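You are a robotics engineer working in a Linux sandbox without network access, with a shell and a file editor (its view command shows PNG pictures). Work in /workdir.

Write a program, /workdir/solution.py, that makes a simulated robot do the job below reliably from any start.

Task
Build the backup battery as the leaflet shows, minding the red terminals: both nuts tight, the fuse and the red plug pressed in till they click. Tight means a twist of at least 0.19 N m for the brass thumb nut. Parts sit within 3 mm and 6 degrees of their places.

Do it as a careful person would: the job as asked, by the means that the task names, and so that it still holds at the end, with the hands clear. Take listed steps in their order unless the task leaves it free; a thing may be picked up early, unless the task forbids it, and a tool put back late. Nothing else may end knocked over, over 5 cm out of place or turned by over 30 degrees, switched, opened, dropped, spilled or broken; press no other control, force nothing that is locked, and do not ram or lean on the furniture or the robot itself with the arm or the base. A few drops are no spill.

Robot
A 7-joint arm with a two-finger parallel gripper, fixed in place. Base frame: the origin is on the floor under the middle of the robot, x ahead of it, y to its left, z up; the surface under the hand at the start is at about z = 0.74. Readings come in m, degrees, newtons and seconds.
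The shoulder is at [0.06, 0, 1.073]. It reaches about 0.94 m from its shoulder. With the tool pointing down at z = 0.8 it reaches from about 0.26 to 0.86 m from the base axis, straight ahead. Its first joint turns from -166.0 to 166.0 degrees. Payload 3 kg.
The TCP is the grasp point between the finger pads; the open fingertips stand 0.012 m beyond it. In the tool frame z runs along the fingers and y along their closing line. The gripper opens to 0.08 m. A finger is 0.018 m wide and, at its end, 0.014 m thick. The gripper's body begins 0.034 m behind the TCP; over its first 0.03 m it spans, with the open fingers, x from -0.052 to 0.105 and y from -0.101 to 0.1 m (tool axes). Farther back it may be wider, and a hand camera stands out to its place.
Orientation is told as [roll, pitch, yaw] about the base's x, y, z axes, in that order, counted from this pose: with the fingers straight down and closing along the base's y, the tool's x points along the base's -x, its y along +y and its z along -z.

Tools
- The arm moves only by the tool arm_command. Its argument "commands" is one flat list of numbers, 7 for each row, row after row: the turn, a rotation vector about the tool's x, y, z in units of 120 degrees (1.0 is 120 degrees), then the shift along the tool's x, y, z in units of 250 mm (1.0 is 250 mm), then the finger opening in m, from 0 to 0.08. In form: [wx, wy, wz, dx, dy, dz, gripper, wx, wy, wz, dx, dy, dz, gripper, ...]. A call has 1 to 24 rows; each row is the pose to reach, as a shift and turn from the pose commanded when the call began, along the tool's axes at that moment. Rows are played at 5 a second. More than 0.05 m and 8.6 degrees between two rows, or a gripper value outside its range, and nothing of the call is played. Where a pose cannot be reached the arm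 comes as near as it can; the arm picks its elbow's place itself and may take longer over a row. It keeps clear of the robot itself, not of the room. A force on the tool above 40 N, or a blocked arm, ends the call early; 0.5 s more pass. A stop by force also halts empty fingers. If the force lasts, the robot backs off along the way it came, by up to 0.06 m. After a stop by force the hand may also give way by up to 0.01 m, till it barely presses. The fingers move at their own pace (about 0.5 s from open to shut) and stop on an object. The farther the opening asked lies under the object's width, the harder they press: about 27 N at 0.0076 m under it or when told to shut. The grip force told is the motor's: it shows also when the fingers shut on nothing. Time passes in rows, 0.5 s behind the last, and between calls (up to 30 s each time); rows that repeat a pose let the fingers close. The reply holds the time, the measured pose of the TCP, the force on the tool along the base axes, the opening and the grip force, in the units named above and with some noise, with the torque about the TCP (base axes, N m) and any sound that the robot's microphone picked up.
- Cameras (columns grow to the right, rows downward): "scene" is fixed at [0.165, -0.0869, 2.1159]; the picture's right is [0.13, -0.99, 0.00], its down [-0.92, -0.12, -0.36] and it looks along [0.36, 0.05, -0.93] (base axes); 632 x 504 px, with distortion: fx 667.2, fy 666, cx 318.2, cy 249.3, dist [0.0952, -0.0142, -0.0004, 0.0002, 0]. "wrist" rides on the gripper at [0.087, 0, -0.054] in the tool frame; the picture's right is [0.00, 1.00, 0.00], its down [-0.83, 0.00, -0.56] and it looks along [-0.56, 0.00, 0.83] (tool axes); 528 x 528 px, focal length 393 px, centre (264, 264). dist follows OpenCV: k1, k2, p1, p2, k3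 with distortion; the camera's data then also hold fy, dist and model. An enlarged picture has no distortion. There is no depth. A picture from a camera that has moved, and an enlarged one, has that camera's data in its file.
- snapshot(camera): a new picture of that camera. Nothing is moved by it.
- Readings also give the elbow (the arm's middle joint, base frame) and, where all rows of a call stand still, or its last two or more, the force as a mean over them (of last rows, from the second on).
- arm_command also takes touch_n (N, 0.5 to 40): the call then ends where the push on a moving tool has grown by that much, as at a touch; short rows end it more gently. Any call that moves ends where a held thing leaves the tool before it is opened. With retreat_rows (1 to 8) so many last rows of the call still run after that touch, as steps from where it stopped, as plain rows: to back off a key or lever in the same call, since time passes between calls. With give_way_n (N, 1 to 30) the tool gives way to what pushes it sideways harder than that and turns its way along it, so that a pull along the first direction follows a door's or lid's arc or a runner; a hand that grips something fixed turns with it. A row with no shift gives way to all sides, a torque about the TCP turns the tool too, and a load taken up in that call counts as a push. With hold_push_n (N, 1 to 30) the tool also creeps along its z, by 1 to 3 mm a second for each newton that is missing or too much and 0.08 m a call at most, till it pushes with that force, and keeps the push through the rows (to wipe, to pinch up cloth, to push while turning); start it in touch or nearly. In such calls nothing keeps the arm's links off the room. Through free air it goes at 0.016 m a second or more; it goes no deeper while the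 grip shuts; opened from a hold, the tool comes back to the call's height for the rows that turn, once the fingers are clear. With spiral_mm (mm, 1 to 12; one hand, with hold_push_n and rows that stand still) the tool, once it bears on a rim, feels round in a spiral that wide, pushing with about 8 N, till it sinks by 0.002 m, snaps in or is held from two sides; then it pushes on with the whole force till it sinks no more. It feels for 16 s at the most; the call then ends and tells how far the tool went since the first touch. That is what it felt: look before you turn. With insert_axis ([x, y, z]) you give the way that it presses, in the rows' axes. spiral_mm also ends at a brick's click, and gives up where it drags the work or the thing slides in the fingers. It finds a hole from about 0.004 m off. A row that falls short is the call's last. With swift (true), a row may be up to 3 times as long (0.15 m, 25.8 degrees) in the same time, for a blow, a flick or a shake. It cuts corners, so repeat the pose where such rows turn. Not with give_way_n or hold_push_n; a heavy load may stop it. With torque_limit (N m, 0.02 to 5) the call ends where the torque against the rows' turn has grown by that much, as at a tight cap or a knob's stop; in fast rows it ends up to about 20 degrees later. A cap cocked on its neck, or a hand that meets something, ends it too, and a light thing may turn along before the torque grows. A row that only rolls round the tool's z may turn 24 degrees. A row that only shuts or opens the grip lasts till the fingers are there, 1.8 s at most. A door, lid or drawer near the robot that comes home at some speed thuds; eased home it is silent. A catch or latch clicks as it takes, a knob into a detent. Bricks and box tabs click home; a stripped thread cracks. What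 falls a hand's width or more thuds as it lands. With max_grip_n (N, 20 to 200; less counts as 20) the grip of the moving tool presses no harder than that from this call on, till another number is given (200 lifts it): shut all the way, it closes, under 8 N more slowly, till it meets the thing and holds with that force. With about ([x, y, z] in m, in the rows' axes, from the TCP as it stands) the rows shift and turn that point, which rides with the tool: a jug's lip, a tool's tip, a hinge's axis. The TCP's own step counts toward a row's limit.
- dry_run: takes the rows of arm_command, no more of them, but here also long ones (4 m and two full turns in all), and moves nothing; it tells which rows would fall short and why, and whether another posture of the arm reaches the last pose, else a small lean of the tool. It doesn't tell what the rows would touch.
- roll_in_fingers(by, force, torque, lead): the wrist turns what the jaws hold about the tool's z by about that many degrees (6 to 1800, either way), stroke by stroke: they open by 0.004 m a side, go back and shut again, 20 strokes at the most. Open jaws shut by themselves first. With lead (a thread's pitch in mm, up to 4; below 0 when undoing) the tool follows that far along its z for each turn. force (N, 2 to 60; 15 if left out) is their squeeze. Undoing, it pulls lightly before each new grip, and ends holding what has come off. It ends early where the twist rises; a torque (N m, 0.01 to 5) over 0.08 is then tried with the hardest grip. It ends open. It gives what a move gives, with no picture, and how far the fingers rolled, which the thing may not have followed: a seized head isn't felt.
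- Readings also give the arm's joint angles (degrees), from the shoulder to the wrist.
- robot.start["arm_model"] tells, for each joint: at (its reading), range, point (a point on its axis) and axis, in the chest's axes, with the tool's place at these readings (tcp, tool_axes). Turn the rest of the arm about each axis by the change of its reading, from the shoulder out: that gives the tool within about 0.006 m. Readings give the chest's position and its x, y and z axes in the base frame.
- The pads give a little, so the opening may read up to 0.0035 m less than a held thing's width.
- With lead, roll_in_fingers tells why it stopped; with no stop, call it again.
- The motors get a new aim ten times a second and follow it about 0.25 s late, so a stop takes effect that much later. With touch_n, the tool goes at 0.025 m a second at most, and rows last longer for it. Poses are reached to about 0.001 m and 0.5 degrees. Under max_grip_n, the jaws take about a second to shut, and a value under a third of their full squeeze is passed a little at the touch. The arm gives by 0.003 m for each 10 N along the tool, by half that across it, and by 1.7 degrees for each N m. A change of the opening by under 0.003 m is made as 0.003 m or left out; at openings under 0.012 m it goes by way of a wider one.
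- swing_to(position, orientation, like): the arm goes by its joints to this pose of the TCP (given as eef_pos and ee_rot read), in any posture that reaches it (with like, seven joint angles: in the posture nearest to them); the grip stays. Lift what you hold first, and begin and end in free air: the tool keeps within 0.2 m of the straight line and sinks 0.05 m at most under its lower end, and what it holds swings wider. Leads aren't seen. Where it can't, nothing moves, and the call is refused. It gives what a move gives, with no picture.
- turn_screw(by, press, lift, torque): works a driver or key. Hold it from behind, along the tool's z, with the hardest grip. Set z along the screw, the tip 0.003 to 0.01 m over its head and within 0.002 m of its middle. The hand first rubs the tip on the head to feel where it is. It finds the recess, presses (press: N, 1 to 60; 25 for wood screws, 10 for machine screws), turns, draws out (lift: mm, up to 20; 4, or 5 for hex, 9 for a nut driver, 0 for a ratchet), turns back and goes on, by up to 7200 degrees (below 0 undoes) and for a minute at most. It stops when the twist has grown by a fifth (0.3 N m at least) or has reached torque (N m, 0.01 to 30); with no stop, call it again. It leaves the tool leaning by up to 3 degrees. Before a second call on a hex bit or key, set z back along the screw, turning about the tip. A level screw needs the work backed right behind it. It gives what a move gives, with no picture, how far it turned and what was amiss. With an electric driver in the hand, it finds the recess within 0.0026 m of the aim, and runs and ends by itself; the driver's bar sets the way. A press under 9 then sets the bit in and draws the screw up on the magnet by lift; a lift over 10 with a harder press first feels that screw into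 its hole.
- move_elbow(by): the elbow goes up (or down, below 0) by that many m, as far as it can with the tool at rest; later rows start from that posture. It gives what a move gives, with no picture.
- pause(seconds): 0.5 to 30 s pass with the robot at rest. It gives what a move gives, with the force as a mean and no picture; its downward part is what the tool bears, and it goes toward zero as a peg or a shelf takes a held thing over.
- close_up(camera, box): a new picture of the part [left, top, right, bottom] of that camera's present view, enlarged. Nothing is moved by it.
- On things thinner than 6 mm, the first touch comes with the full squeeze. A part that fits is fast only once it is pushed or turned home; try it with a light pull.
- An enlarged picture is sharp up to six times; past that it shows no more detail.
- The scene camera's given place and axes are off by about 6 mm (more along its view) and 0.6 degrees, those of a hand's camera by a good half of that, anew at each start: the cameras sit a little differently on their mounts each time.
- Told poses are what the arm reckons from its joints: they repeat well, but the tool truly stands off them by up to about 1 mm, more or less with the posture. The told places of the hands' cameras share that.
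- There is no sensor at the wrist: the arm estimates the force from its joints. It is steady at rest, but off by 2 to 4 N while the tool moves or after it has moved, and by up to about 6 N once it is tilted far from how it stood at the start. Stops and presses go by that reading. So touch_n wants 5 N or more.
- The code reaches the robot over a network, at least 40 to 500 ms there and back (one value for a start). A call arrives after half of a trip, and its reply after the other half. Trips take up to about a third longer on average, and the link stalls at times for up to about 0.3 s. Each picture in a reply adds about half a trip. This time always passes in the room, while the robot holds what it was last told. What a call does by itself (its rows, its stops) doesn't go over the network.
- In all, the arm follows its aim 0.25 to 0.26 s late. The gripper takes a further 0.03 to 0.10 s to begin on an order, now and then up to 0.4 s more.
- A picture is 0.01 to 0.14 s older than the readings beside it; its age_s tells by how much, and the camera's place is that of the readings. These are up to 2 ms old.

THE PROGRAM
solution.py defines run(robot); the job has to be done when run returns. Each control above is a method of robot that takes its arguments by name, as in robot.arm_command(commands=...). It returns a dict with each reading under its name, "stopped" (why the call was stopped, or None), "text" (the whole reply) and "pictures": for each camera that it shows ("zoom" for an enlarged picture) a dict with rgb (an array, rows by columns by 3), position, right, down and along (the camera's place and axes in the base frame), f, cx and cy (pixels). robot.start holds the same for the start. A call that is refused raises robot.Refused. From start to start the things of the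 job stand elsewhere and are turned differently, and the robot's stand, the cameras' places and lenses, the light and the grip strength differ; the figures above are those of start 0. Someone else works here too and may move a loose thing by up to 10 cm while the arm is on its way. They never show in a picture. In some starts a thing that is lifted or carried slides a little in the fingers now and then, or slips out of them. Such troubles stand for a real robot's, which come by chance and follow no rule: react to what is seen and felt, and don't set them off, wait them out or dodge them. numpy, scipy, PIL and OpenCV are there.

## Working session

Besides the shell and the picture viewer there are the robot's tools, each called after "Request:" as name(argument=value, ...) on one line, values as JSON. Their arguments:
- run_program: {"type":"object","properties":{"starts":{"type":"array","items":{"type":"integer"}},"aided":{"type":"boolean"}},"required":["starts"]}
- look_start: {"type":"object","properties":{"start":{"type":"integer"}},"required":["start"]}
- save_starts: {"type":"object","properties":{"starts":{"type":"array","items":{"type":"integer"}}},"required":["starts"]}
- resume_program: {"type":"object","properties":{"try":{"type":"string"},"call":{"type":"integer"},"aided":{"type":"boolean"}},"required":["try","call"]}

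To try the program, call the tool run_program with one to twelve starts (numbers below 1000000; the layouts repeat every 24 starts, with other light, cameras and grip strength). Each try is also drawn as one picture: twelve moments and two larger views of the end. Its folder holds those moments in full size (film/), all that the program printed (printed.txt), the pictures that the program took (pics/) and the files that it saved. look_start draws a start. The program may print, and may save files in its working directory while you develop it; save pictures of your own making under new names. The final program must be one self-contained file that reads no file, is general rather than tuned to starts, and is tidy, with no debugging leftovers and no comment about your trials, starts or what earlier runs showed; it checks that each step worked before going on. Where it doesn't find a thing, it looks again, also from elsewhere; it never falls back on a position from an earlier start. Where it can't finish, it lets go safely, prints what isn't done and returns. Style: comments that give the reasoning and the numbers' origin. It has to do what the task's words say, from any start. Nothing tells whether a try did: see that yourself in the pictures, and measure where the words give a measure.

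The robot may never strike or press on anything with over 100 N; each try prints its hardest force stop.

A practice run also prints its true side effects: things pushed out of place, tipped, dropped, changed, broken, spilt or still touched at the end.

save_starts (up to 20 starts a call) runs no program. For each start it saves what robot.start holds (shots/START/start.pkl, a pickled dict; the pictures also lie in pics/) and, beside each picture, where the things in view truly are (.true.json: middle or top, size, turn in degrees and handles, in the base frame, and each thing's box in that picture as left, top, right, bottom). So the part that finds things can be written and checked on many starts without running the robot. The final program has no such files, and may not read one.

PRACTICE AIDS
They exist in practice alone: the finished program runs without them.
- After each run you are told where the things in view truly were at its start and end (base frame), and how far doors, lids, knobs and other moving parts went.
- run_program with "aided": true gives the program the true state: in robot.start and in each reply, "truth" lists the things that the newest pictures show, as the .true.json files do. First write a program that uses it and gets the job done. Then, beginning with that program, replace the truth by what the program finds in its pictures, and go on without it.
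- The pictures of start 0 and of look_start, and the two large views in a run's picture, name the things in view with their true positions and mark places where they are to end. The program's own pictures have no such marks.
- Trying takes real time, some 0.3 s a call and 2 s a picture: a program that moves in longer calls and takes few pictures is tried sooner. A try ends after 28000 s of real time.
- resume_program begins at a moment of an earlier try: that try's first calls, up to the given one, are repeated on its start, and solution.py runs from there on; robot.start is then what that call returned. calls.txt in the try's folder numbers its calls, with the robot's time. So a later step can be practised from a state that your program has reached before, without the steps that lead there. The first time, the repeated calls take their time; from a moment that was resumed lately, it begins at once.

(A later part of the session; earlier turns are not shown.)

```bash
cd /workdir; cat src/a_geom.py src/b_kin.py src/c0_colours.py src/c2_parts.py src/g_arm.py
```

```text
"""Builds the backup battery as its leaflet shows: four cells, three dividers, three links, the lid,
two thumb nuts, the fuse and the plug.

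Every thing on the table has a model of boxes and pegs. The hand camera finds it by its colours, and
its edges give its pose to about half a millimetre, on the table, in the fingers and in its seat. For each
part the planner picks a grip that has room at both ends of the way, or else a chain of grips with
put-downs between them. Whatever goes amiss raises a Setback, upon which things are looked at anew.
"""
import copy
import itertools
from contextlib import contextmanager
from functools import cached_property

import cv2
import numpy as np
from scipy import ndimage
from scipy.spatial import ConvexHull, KDTree
from scipy.spatial.transform import Rotation

MM = 0.001
TABLE = 0.74
UP = np.array([0.0, 0.0, 1.0])
DOWN = np.diag([-1.0, 1.0, -1.0])  # the tool's axes at roll = pitch = yaw = 0


# ---------------------------------------------------------------- poses

def unit(v):
    v = np.asarray(v, float)
    return v / np.maximum(np.linalg.norm(v, axis=-1, keepdims=True), 1e-12)


def turn(rotvec):
    return Rotation.from_rotvec(rotvec).as_matrix()


def rx(deg):
    return turn([np.radians(deg), 0, 0])


def ry(deg):
    return turn([0, np.radians(deg), 0])


def rz(deg):
    return turn([0, 0, np.radians(deg)])


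def tipping(a, b):
    """The shortest turn that takes direction a to direction b."""
    return Rotation.align_vectors([b], [a])[0].as_matrix()


def pose(R=np.eye(3), p=(0, 0, 0)):
    """A 4 x 4 pose, or a stack of them."""
    T = np.zeros(np.broadcast_shapes(np.shape(R)[:-2], np.shape(p)[:-1]) + (4, 4))
    T[..., :3, :3], T[..., :3, 3], T[..., 3, 3] = R, p, 1
    return T


def shift(x=0.0, y=0.0, z=0.0):
    return pose(p=(x, y, z))


def nudge(x):
    """The pose for a turn x[:3] (rad) and a shift x[3:] (m)."""
    return pose(turn(x[:3]), x[3:6])


inv = np.linalg.inv


def apply(T, points):
    return np.asarray(points, float) @ T[:3, :3].T + T[:3, 3]


def rotvec_of(R):
    return Rotation.from_matrix(R).as_rotvec()


def angle_between(a, b):
    return float(np.degrees(np.arccos(np.clip(unit(a) @ unit(b), -1, 1))))


def gap(A, B):
    """Distance (m) and angle (degrees) between two poses."""
    return (float(np.linalg.norm(A[:3, 3] - B[:3, 3])),
            float(np.degrees(np.linalg.norm(rotvec_of(A[:3, :3].T @ B[:3, :3])))))


def alike(poses, T):
    """Which of the poses are within 3 cm and 30 degrees of T (a turn's trace is 1 + 2 cos)."""
    near = np.linalg.norm(poses[:, :3, 3] - T[:3, 3], axis=1) < 0.03
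    return near & ((poses[:, :3, :3] * T[:3, :3]).sum((1, 2)) > 1 + 3 ** 0.5)


def between(A, B, s):
    w = rotvec_of(A[:3, :3].T @ B[:3, :3])
    return pose(A[:3, :3] @ turn(w * s), A[:3, 3] + (B[:3, 3] - A[:3, 3]) * s)


def heading(v):
    return float(np.degrees(np.arctan2(v[1], v[0])))


def upright(T):
    """The pose with its tilt taken out."""
    return pose(rz(heading(T[:3, 0])), T[:3, 3])


# ---------------------------------------------------------------- arm kinematics

class Kinematics:
    """The arm as robot.start["arm_model"] gives it; works on batches of postures (degrees)."""

    def __init__(self, start):
        model = start["arm_model"]
        chest = pose(np.array(start["chest axes"], float).T, start["chest position"])
        self.at = np.array(model["at"], float)
        self.lo, self.hi = np.array(model["range"], float).T
        self.points = apply(chest, model["point"])
        self.axes = unit(np.array(model["axis"], float) @ chest[:3, :3].T)
        axes = Rotation.from_matrix(np.array(model["tool_axes"], float).T).as_matrix()
        self.tool = chest @ pose(axes, model["tcp"])
        self.cross = np.array([np.cross(np.eye(3), a) for a in self.axes])

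    def forward(self, q):
        """Tool poses, and each joint's point and axis."""
        q = np.radians(np.atleast_2d(q) - self.at)
        n = len(q)
        R, t = np.tile(np.eye(3), (n, 1, 1)), np.zeros((n, 3))
        points, axes = np.empty((n, 7, 3)), np.empty((n, 7, 3))
        for j in range(7):
            points[:, j] = R @ self.points[j] + t
            axes[:, j] = R @ self.axes[j]
            K, a = self.cross[j], q[:, j, None, None]
            R = R @ (np.eye(3) + np.sin(a) * K + (1 - np.cos(a)) * (K @ K))
            t = points[:, j] - R @ self.points[j]
        T = np.tile(np.eye(4), (n, 1, 1))
        T[:, :3, :3] = R @ self.tool[:3, :3]
        T[:, :3, 3] = R @ self.tool[:3, 3] + t
        return T, points, axes

    def solve(self, goals, seeds, steps=40, margin=6.0, relax=0.0):
        """Damped least squares from the seeds. relax draws the spare freedom to an upright elbow
        and away from the joints' ends. Returns the postures and which of them reach."""
        goals = np.asarray(goals).reshape(-1, 4, 4)
        q = np.array(np.broadcast_to(seeds, (len(goals), 7)), float)
        lo, hi = self.lo + margin, self.hi - margin
        for k in range(steps + 1):
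            T, points, axes = self.forward(q)
            dp = goals[:, :3, 3] - T[:, :3, 3]
            dw = Rotation.from_matrix(goals[:, :3, :3] @ T[:, :3, :3].transpose(0, 2, 1)).as_rotvec()
            if k == steps:
                break
            error = np.concatenate([dp, 0.3 * dw], 1)
            error *= np.minimum(1, 0.15 / (np.linalg.norm(error, axis=1, keepdims=True) + 1e-9))
            J = np.concatenate([np.cross(axes, T[:, None, :3, 3] - points), 0.3 * axes], 2).transpose(0, 2, 1)
            wish = np.zeros_like(q)
            if relax and k < steps - 6:
                wish = np.clip(lo + 25 - q, 0, None) - np.clip(q - hi + 25, 0, None)
                wish[:, 2] -= 0.3 * q[:, 2]
                wish = np.radians(wish) * relax
            rest = error - (J @ wish[..., None])[..., 0]
            Jt = J.transpose(0, 2, 1)
            step = wish + (Jt @ np.linalg.solve(J @ Jt + 2e-4 * np.eye(6), rest[..., None]))[..., 0]
            q = np.clip(q + np.degrees(step), lo, hi)
        return q, (np.linalg.norm(dp, axis=1) < 0.001) & (np.linalg.norm(dw, axis=1) < 0.006)

    def postures(self, goals):
        """An elbow-up posture for each goal, tried from both ends of the last joint's range."""
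        goals = np.asarray(goals).reshape(-1, 4, 4)
        wrists = goals[:, :3, 3] - 0.2 * goals[:, :3, 2]
        seeds = np.tile([0.0, 15, 0, 110, 0, 60, 0], (len(goals), 1))
        seeds[:, 0] = np.degrees(np.arctan2(wrists[:, 1], wrists[:, 0] - self.points[0, 0]))
        seeds[:, 6] = -45
        T = self.forward(seeds)[0]
        local = T[:, :3, :3].transpose(0, 2, 1) @ goals[:, :3, :3]
        roll = np.degrees(np.arctan2(local[:, 1, 0] - local[:, 0, 1], local[:, 0, 0] + local[:, 1, 1]))
        seeds[:, 6] = np.clip(-45 + roll, self.lo[6] + 10, self.hi[6] - 10)
        return self.solve(goals, seeds, relax=0.3)

    def room(self, q):
        """Degrees left to the nearest joint end, or to 26 degrees at the elbow, where the arm is stretched."""
        return np.minimum(np.minimum(q - self.lo, self.hi - q).min(-1), 1.5 * (q[..., 3] - 26).clip(0))


# ---------------------------------------------------------------- colours
# Each surface as a heavy-tailed cloud in (log red/green, log blue/green, log brightness), with the
# table top as white. Per surface: its share of a picture, then the cloud's middle, spreads and
# correlations, measured on pictures of the parts in light and shade.

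SURFACES = {
    "table": (0.6, (0.00, 0.00, 0.04), (0.018, 0.020, 0.102), (-0.22, -0.31, 0.35)),
    "shadow": (0.12, (0.04, -0.04, -0.25), (0.026, 0.024, 0.139), (-0.36, -0.36, 0.16)),
    "floor": (0.05, (0.39, -0.13, -0.29), (0.076, 0.054, 0.199), (-0.83, -0.68, 0.72)),
    "wood": (0.06, (0.22, -0.39, -0.18), (0.066, 0.072, 0.330), (-0.74, -0.74, 0.51)),
    "grey": (0.04, (-0.01, 0.04, -0.75), (0.030, 0.031, 0.386), (-0.43, -0.37, 0.26)),
    "black": (0.02, (0.06, 0.00, -1.46), (0.044, 0.037, 0.280), (-0.30, -0.49, 0.30)),
    "blue": (0.02, (-0.34, 0.33, -0.33), (0.115, 0.072, 0.237), (-0.91, -0.23, 0.17)),
    "green": (0.01, (-0.06, -0.63, -0.71), (0.049, 0.100, 0.302), (0.10, -0.33, 0.62)),
    "white": (0.005, (-0.01, 0.04, 0.03), (0.019, 0.018, 0.127), (-0.17, -0.45, 0.29)),
    "silver": (0.005, (-0.01, 0.04, -0.45), (0.023, 0.021, 0.306), (-0.30, -0.35, 0.36)),
    "steel": (0.005, (0.07, -0.02, -0.42), (0.057, 0.036, 0.305), (-0.69, -0.40, 0.50)),
    "red": (0.004, (1.01, -0.05, -0.08), (0.265, 0.050, 0.224), (-0.81, -0.51, 0.56)),
    "yellow": (0.004, (0.11, -1.00, 0.06), (0.038, 0.170, 0.150), (0.22, -0.58, -0.34)),
    "label": (0.002, (0.20, -0.86, -0.25), (0.070, 0.110, 0.330), (0.00, -0.70, -0.20)),
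    "orange": (0.003, (0.59, -0.64, -0.04), (0.094, 0.167, 0.207), (-0.57, -0.62, -0.09)),
    "copper": (0.003, (0.56, -0.40, -0.59), (0.308, 0.219, 0.475), (-0.88, -0.36, 0.12)),
    "brass": (0.003, (0.35, -0.89, -0.52), (0.109, 0.129, 0.353), (-0.44, -0.77, 0.17)),
}
SURFACE_NUMBER = {name: k for k, name in enumerate(SURFACES)}
GLOSSY = ("steel", "orange", "copper", "brass")
MARKS = ("red", "label")  # all that tells one end of a cell, the lid or the frame from the other


# ---------------------------------------------------------------- the parts
# Sizes in mm, measured on enlarged pictures from several sides. Each part has its origin at the
# middle of its foot and stands as in the finished battery: x runs along the frame, to the right
# as the leaflet shows it, and y to the back, away from the label.

PITCH = 30.6  # from cell to cell: 27 of cell and a gap of 3.6 for the divider
STUD_X = 68.8
POST_Y = 18
FLOOR, RIB_TOP, PILLAR_TOP, STUD_TOP = 8.5, 23, 128.8, 163
DISC_TOP, POST_TOP = 91, 101  # on a cell
LID_TOP, FUSE_SEAT, PLUG_SEAT, SOCKET_X = 16, 28, 30, 36  # on the lid
BLADE, PIN = 10.2, 12  # what the fuse and the plug sink in by
SLOT_X = 24  # on the holder
LEAD = 1  # of the studs' thread
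SIDES = (-1, 1)

SHAPES = {
    "frame": Shape(
        [block("grey", 0, 0, 189.6, 99.6, 0, FLOOR), block("label", 0, -32.4, 80.5, 0.1, 12.6, 36.3)]
        + [block("grey", s * STUD_X, 0, 17.6, 64.6, FLOOR, PILLAR_TOP) for s in SIDES]
        + [peg("steel", s * STUD_X, 0, 5.8, PILLAR_TOP, STUD_TOP, top=1) for s in SIDES]
        + [block("grey", 0, s * 30.45, 120, 3.7, FLOOR, 42.5) for s in SIDES]
        + [block("grey", k * PITCH, 0, 2.2, 57.2, FLOOR, RIB_TOP) for k in (-1, 0, 1)]),
    "cell": Shape(
        [block("blue", 0, 0, 27, 56, 0, 84), block("white", 0, 0, 27, 56, 84, 88, top=1),
         peg("red", 0, POST_Y, 17, 88, DISC_TOP), peg("black", 0, -POST_Y, 17, 88, DISC_TOP)]
        + [peg("steel", 0, s * POST_Y, 6, DISC_TOP, POST_TOP, top=1) for s in SIDES]),
    "divider": Shape([block("green", 0, 0, 2.5, 55, 0, 73.4), block("green", 0, 0, 2.5, 16, 73.4, 100)]),
    "link": Shape(
        [block("orange", 0, 0, 14, 14, 3.9, 26, top=1.5), block("copper", 0, 0, 44.6, 14, 0, 3.9)],
        [hole(s * PITCH / 2, 0, 8, z, facing) for s in SIDES for z, facing in ((3.9, 1), (0, -1))]),
    "lid": Shape(
        [block("black", 0, 0, 171.8, 69.9, 0, LID_TOP), block("silver", 0, 0, 12, 48, LID_TOP, 42, top=2),
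         block("silver", -SOCKET_X, 0, 14, 36, LID_TOP, FUSE_SEAT), peg("steel", SOCKET_X, 0, 22, LID_TOP, PLUG_SEAT)]
        + [peg(colour, s * 50, 26, 12, LID_TOP, 21.6) for s, colour in zip(SIDES, ("red", "black"))]
        + [peg(colour, s * 1.5 * PITCH, POST_Y, 16, -24, 0) for s, colour in zip(SIDES, ("red", "black"))],
        [hole(s * STUD_X, 0, 7.7, LID_TOP) for s in SIDES]
        + [slot(-SOCKET_X, 0, 4.2, 23.3, FUSE_SEAT), hole(SOCKET_X, 0, 14, PLUG_SEAT)]),
    "nut": Shape([peg("brass", 0, 0, 25, 4, 17), peg("brass", 0, 0, 17.5, 0, 4)],
                 [hole(0, 0, 6.7, 17), hole(0, 0, 6.7, 0, -1)]),
    "fuse": Shape([block("yellow", 0, 0, 9, 29, BLADE, 32.1, top=1),
                   block("steel", 0, 0, 2.7, 22, 0, BLADE, foot=0.9)]),
    "plug": Shape([block("red", 0, 0, 7, 30, 15.8, 37.6, foot=1.4, top=1.4), peg("red", 0, 0, 20, PIN, 15.8),
                   peg("red", 0, 0, 11.8, 0, PIN, foot=1.15)]),
    # The wooden aids: a holder for fuse and plug, the dividers' rack, a rail and a stand.
    "holder": Shape([block("wood", 0, 0, 90, 44, 0, 16)],
                    [slot(-SLOT_X, 0, 6.1, 25, 16), slot(SLOT_X, 0, 13.7, 13.7, 16)]),
    "rack": Shape([block("wood", 0, 0, 120, 72, 0, 6)]
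                  + [block("wood", 40 * k + 5 * s, 0, 6, 72, 6, 30) for k in (-1, 0, 1) for s in SIDES]),
    "rail": Shape([block("wood", 0, 0, 120, 60, 0, 6)] + [block("wood", 0, 7 * s, 120, 6, 6, 14) for s in SIDES]),
    "stand": Shape([block("wood", 0, 0, 170, 80, 0, 6)] + [block("wood", 79 * s, 0, 6, 80, 6, 31.6) for s in SIDES]),
}

AIDS = dict(holder=16, rack=30, rail=14, stand=6)  # with the height of their tops, 30 mm from the middle
STUD = Shape([peg("steel", 0, 0, 5.8, -LID_TOP, STUD_TOP - PILLAR_TOP - LID_TOP, top=1)])  # from the lid's top
STOCK = dict(cell=4, lid=1, divider=3, fuse=1, plug=1, link=3, stand=1, rail=1, holder=1, rack=1, nut=2)
RACK_SLOTS = [shift(40 * MM * k, 0, 6 * MM) for k in (-1, 0, 1)]

# The ways that things may lie: the frame and the aids are never upset; a part lies on one of
# the large faces of its hull, or stands.
STANDING = np.eye(3)[None]
RESTS = dict.fromkeys(("frame", *AIDS), STANDING)
RESTS.update({name: np.concatenate([STANDING, shape.rests]) for name, shape in SHAPES.items() if name not in RESTS})
RESTS["nut"] = np.array([np.eye(3), rx(180), rx(90)])

# The turns that leave a part looking and fitting the same.
TWINS = {name: [pose(rz(a)) for a in range(0, 360, step)] for name, step in dict(
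    cell=360, lid=360, divider=180, link=180, fuse=180, plug=180, nut=45).items()}
OVERTURNED = pose(rx(180), (0, 0, 21 * MM))  # a nut the other way up, with its knurl in the same place


def nearest_twin(name, T, other):
    if name == "nut":  # round, for all that matters
        return pose(tipping(other[:3, 2], T[:3, 2]) @ other[:3, :3], T[:3, 3])
    return min((T @ twin for twin in TWINS.get(name, [np.eye(4)])), key=lambda twin: gap(twin, other)[1])


# ---------------------------------------------------------------- moving the arm

class Setback(Exception):
    """Something went amiss that a new look and a new try may mend."""


class Arm:
    GUARD = 10  # N: clear of the 2 to 6 N by which the force is misjudged in motion

    def __init__(self, robot):
        self.robot, self.state, self.kin = robot, robot.start, Kinematics(robot.start)
        self.aim, self.asked = self.T, min(self.opening, 0.08)  # the pose and the opening last commanded
        self.tip = np.zeros(3)  # the point, in the tool's axes, whose place matters most
        self.snapped = False  # whether a catch has been heard to snap
        self.bumps = 0  # how often the robot has stopped at its own force limit

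    @property
    def T(self):
        return pose(Rotation.from_euler("xyz", self.state["ee_rot"], degrees=True).as_matrix() @ DOWN,
                    self.state["eef_pos"])

    @property
    def q(self):
        return np.array(self.state["joint angles"], float)

    @property
    def opening(self):
        return float(self.state["opening"])

    def call(self, control, aim, **arguments):
        """Work one of the robot's controls. Tells whether it ran through without a stop."""
        try:
            self.state = getattr(self.robot, control)(**arguments)
        except self.robot.Refused as refusal:
            raise Setback(f"{control} was refused: {refusal}") from None
        self.aim = self.T if self.state["stopped"] else aim
        self.bumps += "its limit" in str(self.state["stopped"])
        self.snapped |= any(word in str(self.state.get("heard")) for word in ("snap", "click"))
        return not self.state["stopped"]

    def play(self, origin, poses, jaws=None, **options):
        """One row for each pose, with an opening if given; origin stands for the pose last commanded."""
        jaws = [self.asked] * len(poses) if jaws is None else jaws
        for first in range(0, len(poses), 24):
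            local, openings = inv(origin) @ np.array(poses[first:first + 24]), jaws[first:first + 24]
            rows = np.column_stack([np.degrees(rotvec_of(local[:, :3, :3])) / 120, local[:, :3, 3] / 0.25, openings])
            origin, self.asked = origin @ local[-1], openings[-1]
            if not self.call("arm_command", origin, commands=rows.ravel().tolist(), **options):
                return False
        return True

    def roll(self, angles, jaws=None, **options):
        """Rows that only turn about the tool's z, by these angles from where it is."""
        return self.play(self.aim, [self.aim @ pose(rz(angle)) for angle in angles], jaws, **options)

    def move(self, *goals, step=0.03, **options):
        """Straight from goal to goal, at step (m) a row. The arm stays up to 1 mm off its aim, partly
        by chance and partly for good, so each move takes out 0.6 of what the last one left at the tip."""
        distance, angle = gap(self.aim, self.T)
        origin = self.T
        if distance < 3 * MM and angle < 0.6:
            origin = shift(*0.6 * (apply(self.T, self.tip) - apply(self.aim, self.tip))) @ self.aim
        poses = [origin]
        for goal in goals:
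            start = poses[-1]
            distance, angle = gap(start, goal)
            n = int(max(distance / step, angle / 7)) + 1
            poses += [between(start, goal, (k + 1) / n) for k in range(n)]
        return self.play(origin, poses[1:], **options)

    def feel(self, *goals, force=GUARD):
        """Like move, but slowly, and ending at a touch."""
        return self.move(*goals, step=0.01, touch_n=force)

    def swing(self, T, q):
        """Go by the joints to posture q; where the robot declines, lead the tool the same way by rows."""
        angles = Rotation.from_matrix(T[:3, :3] @ DOWN).as_euler("xyz", degrees=True)
        try:
            return self.call("swing_to", T, position=T[:3, 3].tolist(), orientation=angles.tolist(), like=q.tolist())
        except Setback:
            return self.move(*self.kin.forward(np.linspace(self.q, q, 12))[0][1:-1], T) and gap(self.T, T)[0] < 0.01

    def set_jaws(self, opening):
        for _ in range(2):  # a stop by force would leave the fingers halted
            if self.roll([0] * 3, [min(opening, 0.08)] * 3):
                break
```

```bash
cd /workdir; cat src/i_plan.py
```

```text
# ---------------------------------------------------------------- the leaflet's steps

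class Seat:
    """Where a part belongs: its pose in the frame's axes (mm), and the earlier parts that it fits to
    (0 is the frame, 1 the first cell put in, and so on). At the height gate over the seat it first meets
    them; at the height stop it comes to rest, if it has to be screwed or pressed from there. aside is
    how far it keeps off a pillar till it is past that pillar's top."""

    def __init__(self, label, name, place, on, gate, stop=0, spin=0, aside=0):
        self.label, self.name, self.on, self.T = label, name, on, pose(rz(spin), np.array(place) * MM)
        self.gate, self.stop, self.aside = gate * MM, stop * MM, aside * MM

    def turned(self, spin):
        seat = copy.copy(self)
        seat.T = self.T @ pose(rz(spin))
        return seat


CELL_GATE, DIVIDER_GATE = 42.5 - FLOOR, FLOOR + 88 - RIB_TOP
LINK_Z, LID_Z, LINK_GATE = FLOOR + DISC_TOP, PILLAR_TOP + LID_TOP, POST_TOP - DISC_TOP
SEATS = [
    Seat("the frame", "frame", (0, 0, 0), (), 0),
    # Cells 1 and 3 have their red terminals at the back, then cells 2 and 4 have them in front.
    Seat("cell 1", "cell", (-1.5 * PITCH, 0, FLOOR), (0,), CELL_GATE, aside=2.5),
    Seat("cell 3", "cell", (0.5 * PITCH, 0, FLOOR), (0,), CELL_GATE),
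    Seat("cell 2", "cell", (-0.5 * PITCH, 0, FLOOR), (0,), CELL_GATE, spin=180),
    Seat("cell 4", "cell", (1.5 * PITCH, 0, FLOOR), (0,), CELL_GATE, spin=180, aside=1.8),
    Seat("the left divider", "divider", (-PITCH, 0, RIB_TOP), (1, 3), DIVIDER_GATE),
    Seat("the middle divider", "divider", (0, 0, RIB_TOP), (3, 2), DIVIDER_GATE),
    Seat("the right divider", "divider", (PITCH, 0, RIB_TOP), (2, 4), DIVIDER_GATE),
    Seat("the rear link", "link", (0, POST_Y, LINK_Z), (3, 2), LINK_GATE),
    Seat("the left front link", "link", (-PITCH, -POST_Y, LINK_Z), (1, 3), LINK_GATE),
    Seat("the right front link", "link", (PITCH, -POST_Y, LINK_Z), (2, 4), LINK_GATE),
    Seat("the lid", "lid", (0, 0, PILLAR_TOP), (0,), STUD_TOP - PILLAR_TOP),
    Seat("the left nut", "nut", (-STUD_X, 0, LID_Z), (0,), STUD_TOP - LID_Z, stop=6),
    Seat("the right nut", "nut", (STUD_X, 0, LID_Z), (0,), STUD_TOP - LID_Z, stop=6),
    Seat("the fuse", "fuse", (-SOCKET_X, 0, PILLAR_TOP + FUSE_SEAT - BLADE), (11,), BLADE, stop=6.5),
    Seat("the plug", "plug", (SOCKET_X, 0, PILLAR_TOP + PLUG_SEAT - PIN), (11,), PIN, stop=1.5),
]


def seat_pose(seat, built):
    """The seat as the parts that it fits to now stand."""
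    poses = [built[k].T @ inv(SEATS[k].T) @ seat.T for k in seat.on]
    T = between(poses[0], poses[-1], 0.5)
    return pose(tipping(T[:3, 2], UP) @ T[:3, :3], T[:3, 3])


# ---------------------------------------------------------------- choosing grips

HOVER = 0.09  # from this far over a grip the hand camera has the part in the middle of its picture
PUT_DOWN = {  # the ways that a part stays put on the bare table
    "cell": [np.eye(3), ry(90), ry(-90), rx(90), rx(-90)], "link": [np.eye(3), rx(90), rx(-90), rx(180)],
    "nut": [np.eye(3), rx(90), rx(-90), rx(180)], "lid": [rx(28), rx(90), rx(-90), rx(115), rx(-115)],
    "divider": [ry(90), ry(-90)], "fuse": [ry(90), ry(-90), rx(90), rx(-90)],
    "plug": [ry(108), ry(-108), rx(90), rx(-90)]}

ROOM_ON_HOLDER = Shape([block("table", 0, 0, 70, 44, 0, 20)])
SLOTS = {"fuse": (-SLOT_X, BLADE, 180), "plug": (SLOT_X, PIN, 30)}  # in the holder: place, depth, steps of turn


def ajar(width):
    """The least opening that frees a part; under 12 mm the jaws would go by way of a wider one.
    With no width, they stay shut to push."""
    return max(width + 5 * MM, 13 * MM) if width else 0.0


def way_up(tools):
    """The way out of a grip: as near to straight up as the pads' faces allow."""
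    return unit(UP - tools[..., 2:3, 1] * tools[..., :3, 1])


class Station:
    """A pose of a part, what each grip costs there (inf where it won't do), and the arm's postures.
    If it is in a seat, stop is how far over its final place."""

    def __init__(self, bench, part, T, grips, seat=None, stop=0.0, room=1 * MM):
        self.T, self.seat, self.stop = T, seat, stop
        self.rest, self.in_holder = self, False  # rest is the station that the part drops into when it is let go
        self.rise = HOVER
        if seat:  # so far over all that is built that a part which has slid in the fingers still clears it
            top = max(thing.corners[:, 2].max() for thing in bench.built)
            self.rise = top + 28 * MM - part.at(T).corners[:, 2].min()
        tools, kin = T @ grips.poses, bench.arm.kin
        self.costs, self.postures = np.full(len(tools), np.inf), np.zeros((len(tools), 7))
        gaps, ways = np.zeros(len(tools)), way_up(tools) * self.rise
        usable = (tools[:, 2, 2] < -0.15) & (np.abs(tools[:, 2, 1]) < 0.65)
        if seat:
            usable &= grips.costs < Grips.MAKESHIFT
        for width in np.unique(grips.widths):
            k = np.nonzero(usable & (grips.widths == width))[0]
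            k = k[clearance(tools[k], hand(ajar(width)), [TABLE_TOP, part.at(T)], ways[k], 2 * MM) > room - 1 * MM]
            gaps[k] = clearance(tools[k], hand(ajar(width)), bench.obstacles(part), ways[k], 7 * MM)
        k = np.nonzero(gaps > room)[0]
        if len(k):
            low, reached = kin.postures(tools[k])
            high, lifted = kin.solve(pose(p=ways[k]) @ tools[k], low, steps=20)
            # The robot picks its elbow's place itself, so the links are given 8 mm more room than the hand.
            gaps[k] = np.minimum(gaps[k], np.minimum(bench.arm_room(low), bench.arm_room(high)) - 8 * MM)
            lean = np.degrees(np.arccos(-tools[k, 2, 2].clip(-1)))
            cramped = (20 - np.minimum(kin.room(low), kin.room(high))).clip(0) / 14
            cost = (lean / 45) ** 2 + 2 * (1 - gaps[k] / (7 * MM)) ** 2 + 2 * cramped ** 2
            # One mishap may be chance; after more of them at much the same tool pose, others are preferred.
            cost += 2.5 * np.maximum(0, sum(alike(tools[k], mishap) for mishap in bench.mishaps) - 1)
            if seat:  # the camera has to see the battery past the load, and sees little if it is level with it
                over = shift(z=seat.gate - stop + 0.01)
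                share = bench.in_sight([bench.built[n] for n in seat.on], over @ tools[k], part.at(over @ T))
                cost += np.where(share > 0.04, 12 * (1 - share / 0.2).clip(0), np.inf)
                eyes = (tools[k] @ bench.camera)[:, 2, 3]
                cost += 2 * (eyes < tools[k, 2, 3] + 20 * MM) + 14 * (eyes < T[2, 3] + 5 * MM)
                cost += stop * {"divider": 100, "fuse": 800}.get(part.name, 0)
                cost += 7 * (part.name == "fuse") * (lean > 50)  # its blade is hidden then, and it tends to topple
            self.costs[k], self.postures[k] = np.where(reached & lifted & (gaps[k] > room), cost, np.inf), high


class Planner:
    REGRIP, DEAD_END = 4, 100  # the costs of putting a part down: to take it anew, or with no way on

    def __init__(self, bench):
        self.bench, self.grips = bench, {name: grips_on(name) for name in FACES}

    def goals(self, part, seat, grips):
        """The stations where the part may be let go. A divider that is a third in its gap or more slides down
        the rest by itself. The fuse stands shakily till it is home, so the grip had better take it all the way."""
        T = seat_pose(seat, self.bench.built)
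        stops = {"divider": (0, 0.025, 0.048), "fuse": (0, seat.stop)}.get(part.name, (seat.stop,))
        return [Station(self.bench, part, T @ shift(z=stop) @ twin, grips, seat, stop)
                for twin in TWINS[part.name] for stop in stops]

    def handiness(self, part):
        """How good each of the bench's places is for the part: bare, at an easy reach, near the battery.
        A part that slips from the hovering hand may tumble 0.2 m, so the table's edge counts till 0.25 m off."""
        bench = self.bench
        places, radius = bench.places, np.linalg.norm(bench.places[..., :2], axis=2)
        distances = [bench.distance_to(thing) for thing in bench.things if thing is not part]
        free = np.min([0.6 * bench.margin.clip(None, 0.25)] + distances, 0)
        reach = 0.3 * np.abs(radius - 0.52) + 2 * (radius - 0.8).clip(0)
        return free - reach - 0.06 * np.linalg.norm(places - bench.built[0].middle, axis=2)

    def bare_spots(self, part):
        """The two best spots of the table."""
        places, merit, spots = self.bench.places, self.handiness(part), []
        for _ in range(2):
            spots.append(shift(*places.reshape(-1, 3)[merit.argmax()]))
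            merit[np.linalg.norm(places - spots[-1][:3, 3], axis=2) < 0.15] = -1
        return spots

    def layovers(self, part, seat, grips, thorough=False):
        """Stations on bare spots, and on the way to a seat also where the hand can lean farther: on top of
        the wooden holder, in its slots, and for the round-pinned plug in its socket, turned any way."""
        bench, spots, stations, slots = self.bench, self.bare_spots(part), [], []
        for holder in bench.named("holder") * bool(seat and part.name in ("fuse", "plug", "divider")):
            top = upright(holder.T) @ shift(z=holder.shape.size[2])
            if clearance(top @ shift(z=0.003), [Thing("air", ROOM_ON_HOLDER, np.eye(4))], bench.obstacles(part))[0] > 0:
                spots += [top] * (part.name != "plug")
                slots = self.in_holder(part, holder, grips) if part.name in SLOTS else []
        for spot, (k, rest) in itertools.product(spots, enumerate(PUT_DOWN[part.name])):
            if thorough and spot is spots[0]:
                stations += self.on_spot(part, spot, rest, grips, [(1, 0, 0), (-1, 0, 0), (0, 1, 0), (0, -1, 0)])
            elif k == 0 or angle_between(rest[2], part.T[2, :3]) < 60:
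                stations += self.on_spot(part, spot, rest, grips)
        for other in [seat.turned(spin) for spin in range(30, 360, 30) if spin != 180 and seat is SEATS[-1]]:
            stations.append(Station(bench, part, seat_pose(other, bench.built) @ shift(z=4 * MM), grips, other, 4 * MM))
        return stations + slots

    def on_spot(self, part, spot, rest, grips, axes=()):
        """The part on its rest, turned every way, and tipped about the axes by less than would topple it."""
        tips = [np.radians(0.7 * part.shape.toppling(rest, axis)) * np.array(axis) for axis in axes]
        stations = []
        for yaw in range(0, 360, 45):
            R = spot[:3, :3] @ rz(yaw) @ turn([(0, 0, 0)] + [tip for tip in tips if np.linalg.norm(tip) > 0.15]) @ rest
            poses = laid(part.shape, R, np.tile(spot[:2, 3], (len(R), 1)), spot[2, 3] - TABLE)
            stations += self.settling(part, poses, grips)
        return stations

    def in_holder(self, part, holder, grips):
        """The slots have 2 mm of play or more: a part that is in by 6 mm may lean by 16 degrees, and rights itself."""
        (x, depth, step), stations = SLOTS[part.name], []
        for yaw in range(0, 360, step):
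            mouth = holder.T @ pose(rz(yaw), (x * MM, 0, holder.shape.size[2]))
            poses = [mouth @ shift(z=-3 * MM) @ pose(ry(tilt)) @ shift(z=-3 * MM) for tilt in (0, 8, -8, 16, -16)]
            stations += self.settling(part, [mouth @ shift(z=-depth * MM)] + poses, grips)[1:]
        for station in stations:
            station.in_holder = True
        return stations

    def settling(self, part, poses, grips):
        """Stations from all of which the part settles into the first."""
        stations = [Station(self.bench, part, T, grips) for T in poses]
        for station in stations:
            station.rest = stations[0]
            station.costs += min(gap(station.T, poses[0])[1] / 8, 3)
        return stations

    def onward(self, stations, grips):
        """For each station and grip, the cost of the cheapest chain of grips from there to the seat."""
        left = np.array([0 if station.seat in SEATS else self.DEAD_END for station in stations])
        costs = np.array([station.costs for station in stations])
        leaving = np.array([station.rest.costs for station in stations])
        for _ in range(4):
            arriving = (costs + left[:, None]).min(0) + np.where(grips.costs < Grips.MAKESHIFT, grips.costs, np.inf)
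            left = np.minimum(left, (leaving + arriving).min(1) + self.REGRIP)
        return costs + left[:, None]

    def plan(self, parts, seat):
        """Which of the parts to take, with which grip, and the station to take it to. Plain ways are
        tried first, then ways by the table, then all means on one part after the other. Empty if there is no way."""
        usual, best = self.grips[seat.name], (self.DEAD_END,)
        for effort, part in itertools.product(range(3), parts):
            if best[0] < (0, 2 * self.REGRIP, self.DEAD_END)[effort]:
                break
            grips = usual + makeshift_grips(part) if effort == 2 else usual
            start = Station(self.bench, part, part.T, grips).costs + grips.costs
            if np.isinf(start.min()):
                continue
            needed = np.isfinite(start) | (grips.costs < Grips.MAKESHIFT) & (effort > 0)
            grips, start = grips.only(needed), start[needed]
            stations = self.goals(part, seat, grips) + (self.layovers(part, seat, grips, effort == 2) if effort else [])
            totals = start + self.onward(stations, grips)
            s, g = np.unravel_index(totals.argmin(), totals.shape)
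            if totals[s, g] < best[0]:
                best = totals[s, g], part, grips.only([g]), stations[s]
        return best[1:]

    def within_grasp(self, part):
        return np.isfinite(Station(self.bench, part, part.T, self.grips[part.name] + makeshift_grips(part)).costs.min())

    def barred(self, parts):
        """Those of the parts that the hand couldn't get at past the finished battery, with 4 mm to spare."""
        bench, known, T = self.bench, self.bench.things, shift(z=4 * MM) @ self.bench.built[0].T
        coming = [Thing(seat.name, SHAPES[seat.name], T @ seat.T) for seat in SEATS[len(bench.built):-1]]
        bench.things = [thing for thing in known if thing.name != "lid"] + coming
        parts, bench.things = [part for part in parts if not self.within_grasp(part)], known
        return parts

    def seat_open(self, part, seat):
        return any(np.isfinite(goal.costs.min()) for goal in self.goals(part, seat, self.grips[seat.name]))

    def workable(self, parts, seat):
        """Whether the hand has room both at one of the parts and at the seat."""
        return any(map(self.within_grasp, parts)) and self.seat_open(parts[0], seat)

    def clearing(self, parts, seat):
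        """Where there is no plan: one for taking a part, or else a neighbour that is in the way, to a bare spot."""
        bench, movers = self.bench, parts
        if not self.workable(parts, seat):
            movers = []
            for thing in [thing for thing in bench.things if thing.name in FACES and thing not in bench.built + parts]:
                if min(np.linalg.norm(thing.middle - other.middle) for other in parts + bench.built) < 0.17:
                    bench.things.remove(thing)
                    movers += [thing] * self.workable(parts, seat)
                    bench.things.append(thing)
        return self.removal(movers)

    def removal(self, parts):
        """A plan for taking one of the parts to a bare spot; empty if there is none."""
        for part in parts:
            if all(np.linalg.norm((part.middle - spot[:3, 3])[:2]) > 0.03 for spot in self.bare_spots(part)):
                grips = self.grips[part.name] + makeshift_grips(part)
                stations = self.layovers(part, None, grips)
                ends = [station.costs for station in stations] + [np.full(len(grips.costs), self.DEAD_END)]
                totals = Station(self.bench, part, part.T, grips).costs + grips.costs + ends
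                s, g = np.unravel_index(totals.argmin(), totals.shape)
                if np.isfinite(totals[s, g]):
                    return part, grips.only([g]), (stations + [None])[s]
        return ()

    def shoves(self, part):
        """The pushes that there is room for, best first: each as the pose to push from, and the way.
        A short one may nudge other loose things along, for they may end up to 5 cm out of place."""
        bench, merit, options = self.bench, self.handiness(part), []
        others, fixed = bench.obstacles(part)[1:], bench.built + bench.named("leaflet")
        for angle in range(0, 360, 20):
            grips = shoving_grips(part, rz(angle)[:, 0], bench.rng)
            start = Station(bench, part, part.T, grips).costs + grips.costs
            grips, start = grips.only(np.isfinite(start)), start[np.isfinite(start)]
            for length in (0.025, 0.04, 0.08) * bool(len(start)):
                way = length * rz(angle)[:, 0]
                nudging, blocked = (clearance(shift(*0.4 * way), [part], things, 0.6 * way)[0] < -2 * MM
                                    for things in (others, fixed))
                if blocked or nudging and length > 0.04 or bench.margin[bench.place_of(part.middle + way)] < 0.05:
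                    break
                costs = start + Station(bench, part, shift(*way) @ part.T, grips).costs
                costs[clearance(part.T @ grips.poses, hand(0), others, way) < 1 * MM] = np.inf
                if np.isfinite(costs.min()):
                    cost = costs.min() + 3 * nudging - merit[bench.place_of(part.middle + way)] / 0.005
                    options.append((cost, grips.only([costs.argmin()]), way))
        return [option[1:] for option in sorted(options, key=lambda option: option[0])]

    def shoving(self, parts):
        """Where none of the parts can be gripped: a part, and a push after which it can, if there is one.
        With no such push, any that brings it to a better place."""
        fallback = ()
        for part in parts:
            T, merit = part.T, self.handiness(part)
            for grip, way in self.shoves(part)[:12]:
                part.T = shift(*way) @ T
                freed, part.T = self.within_grasp(part), T
                if freed:
                    return part, grip, way
                gain = merit[self.bench.place_of(part.middle + way)] - merit[self.bench.place_of(part.middle)]
                fallback = fallback or (part, grip, way) * bool(gain > 0.01)
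        return fallback

    def stance(self, seat):
        """How the upright tool can work on the seat's part: on a nut it has to roll by 35 degrees either way.
        Returns its axes at no roll, and the pose and the posture to begin from, 4 cm up; empty if it can't."""
        bench, kin, choices = self.bench, self.bench.arm.kin, [(-np.inf,)]
        turns, height = ((35, -35), 8 * MM) if seat.name == "nut" else ((0,), SHAPES[seat.name].corners[:, 2].max())
        place = (bench.built[0].T @ seat.T)[:3, 3] + (height + TIP * MM) * UP
        for half in (0, 180):
            R = rz(heading(bench.built[0].T[:3, 0]) + half) @ DOWN
            tools = np.array([pose(rz(a) @ R, place + up * UP) for up in (seat.stop + 0.04, 0) for a in turns])
            q = kin.postures(tools[0])[0][0]
            postures, reached = kin.solve(tools, q)
            room = np.min([clearance(tools, hand(0.03), bench.obstacles(*bench.built)), bench.arm_room(postures)])
            if reached.all() and room > 2 * MM:
                merit = min(kin.room(postures).min(), 30) + room / MM - np.abs(q - bench.arm.q).max() / 30
                choices.append((merit, R, tools[0], q))
        return max(choices, key=lambda choice: choice[0])[1:]

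    def slide_grip(self, way):
        """The grip by which the battery can be slid along the way, if there is one and the way is free."""
        bench, grips = self.bench, sliding_grips()
        frame, others = bench.built[0], bench.obstacles(*bench.built)[1:]
        on_table = bench.margin[bench.place_of(frame.middle + way)] > 0.12
        others = [thing for thing in others if thing.lift < 4 * MM or thing.name not in FACES]  # not what rides on it
        if not on_table or clearance(shift(*unit(way) * 0.004), bench.built, others, way)[0] < 3 * MM:
            return None
        costs = grips.costs + Station(bench, frame, frame.T, grips).costs
        costs[clearance(frame.T @ grips.poses, hand(0.08), others, way) < 5 * MM] = np.inf
        costs[clearance(frame.T @ grips.poses, hand(0.065), bench.built[1:]) < 1 * MM] = np.inf
        with bench.supposing(way):
            costs += Station(bench, frame, frame.T, grips).costs
        return grips.only([costs.argmin()]) if np.isfinite(costs.min()) else None

    def drawing(self, aid, goal):
        """A hold on the aid, and the pose as near to the goal as that hold can draw it; empty if there is none."""
        bench, grips, plan = self.bench, leading_grips(aid.name), ()
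        costs, fixed = Station(bench, aid, aid.T, grips).costs, bench.built + bench.named("leaflet")
        for T in (between(aid.T, goal, share) for share in (0.25, 0.5, 0.75, 1)):
            costs += Station(bench, aid, T, grips).costs
            if np.isinf(costs.min()) or clearance(T, [aid.at(np.eye(4))], fixed)[0] < -2 * MM:
                break
            plan = grips.only([costs.argmin()]), T
        return plan

    def make_room(self, enough, distances=(0.035, 0.07, 0.11)):
        """The shortest slide of the battery after which enough() holds: its grip and its way, if there is one."""
        toward_robot = -unit(self.bench.built[0].middle * (1, 1, 0))
        for distance, angle in itertools.product(distances, sorted(range(-150, 181, 30), key=abs)):
            way = distance * rz(angle) @ toward_robot
            grip = self.slide_grip(way)
            with self.bench.supposing(way):
                if grip and enough():
                    return grip, way
        return ()

    def recheck(self, station):
        """The station as it is for the grip that the hand now has on its load; None if that won't do there."""
        bench = self.bench
        grip = Grips(inv(bench.in_hand), [bench.width], [0])
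        fresh = Station(bench, bench.held, station.T, grip, station.seat, station.stop, room=0)
        fresh.rest, fresh.in_holder = station.rest, station.in_holder
        return fresh if np.isfinite(fresh.costs[0]) else None

    def replan(self, seat, doubts):
        """The best station for the load as it is now held, or None. After one doubt about the grip, a
        station on the table is preferred; after more, nothing else will do."""
        bench, load = self.bench, self.bench.load()
        grips = Grips(inv(bench.in_hand), [bench.width], [self.REGRIP]) + self.grips[load.name]
        seat = seat if seat.name == load.name and doubts < 2 else None
        for thorough in (False, True):
            stations = (self.goals(load, seat, grips) if seat else []) + self.layovers(load, seat, grips, thorough)
            shunned = np.array([bool(doubts and station.seat) for station in stations])
            totals = self.onward(stations, grips)[:, 0] + 2 * self.DEAD_END * shunned
            station = np.isfinite(totals.min()) and self.recheck(stations[totals.argmin()])
            if station:
                return station
        return None
```

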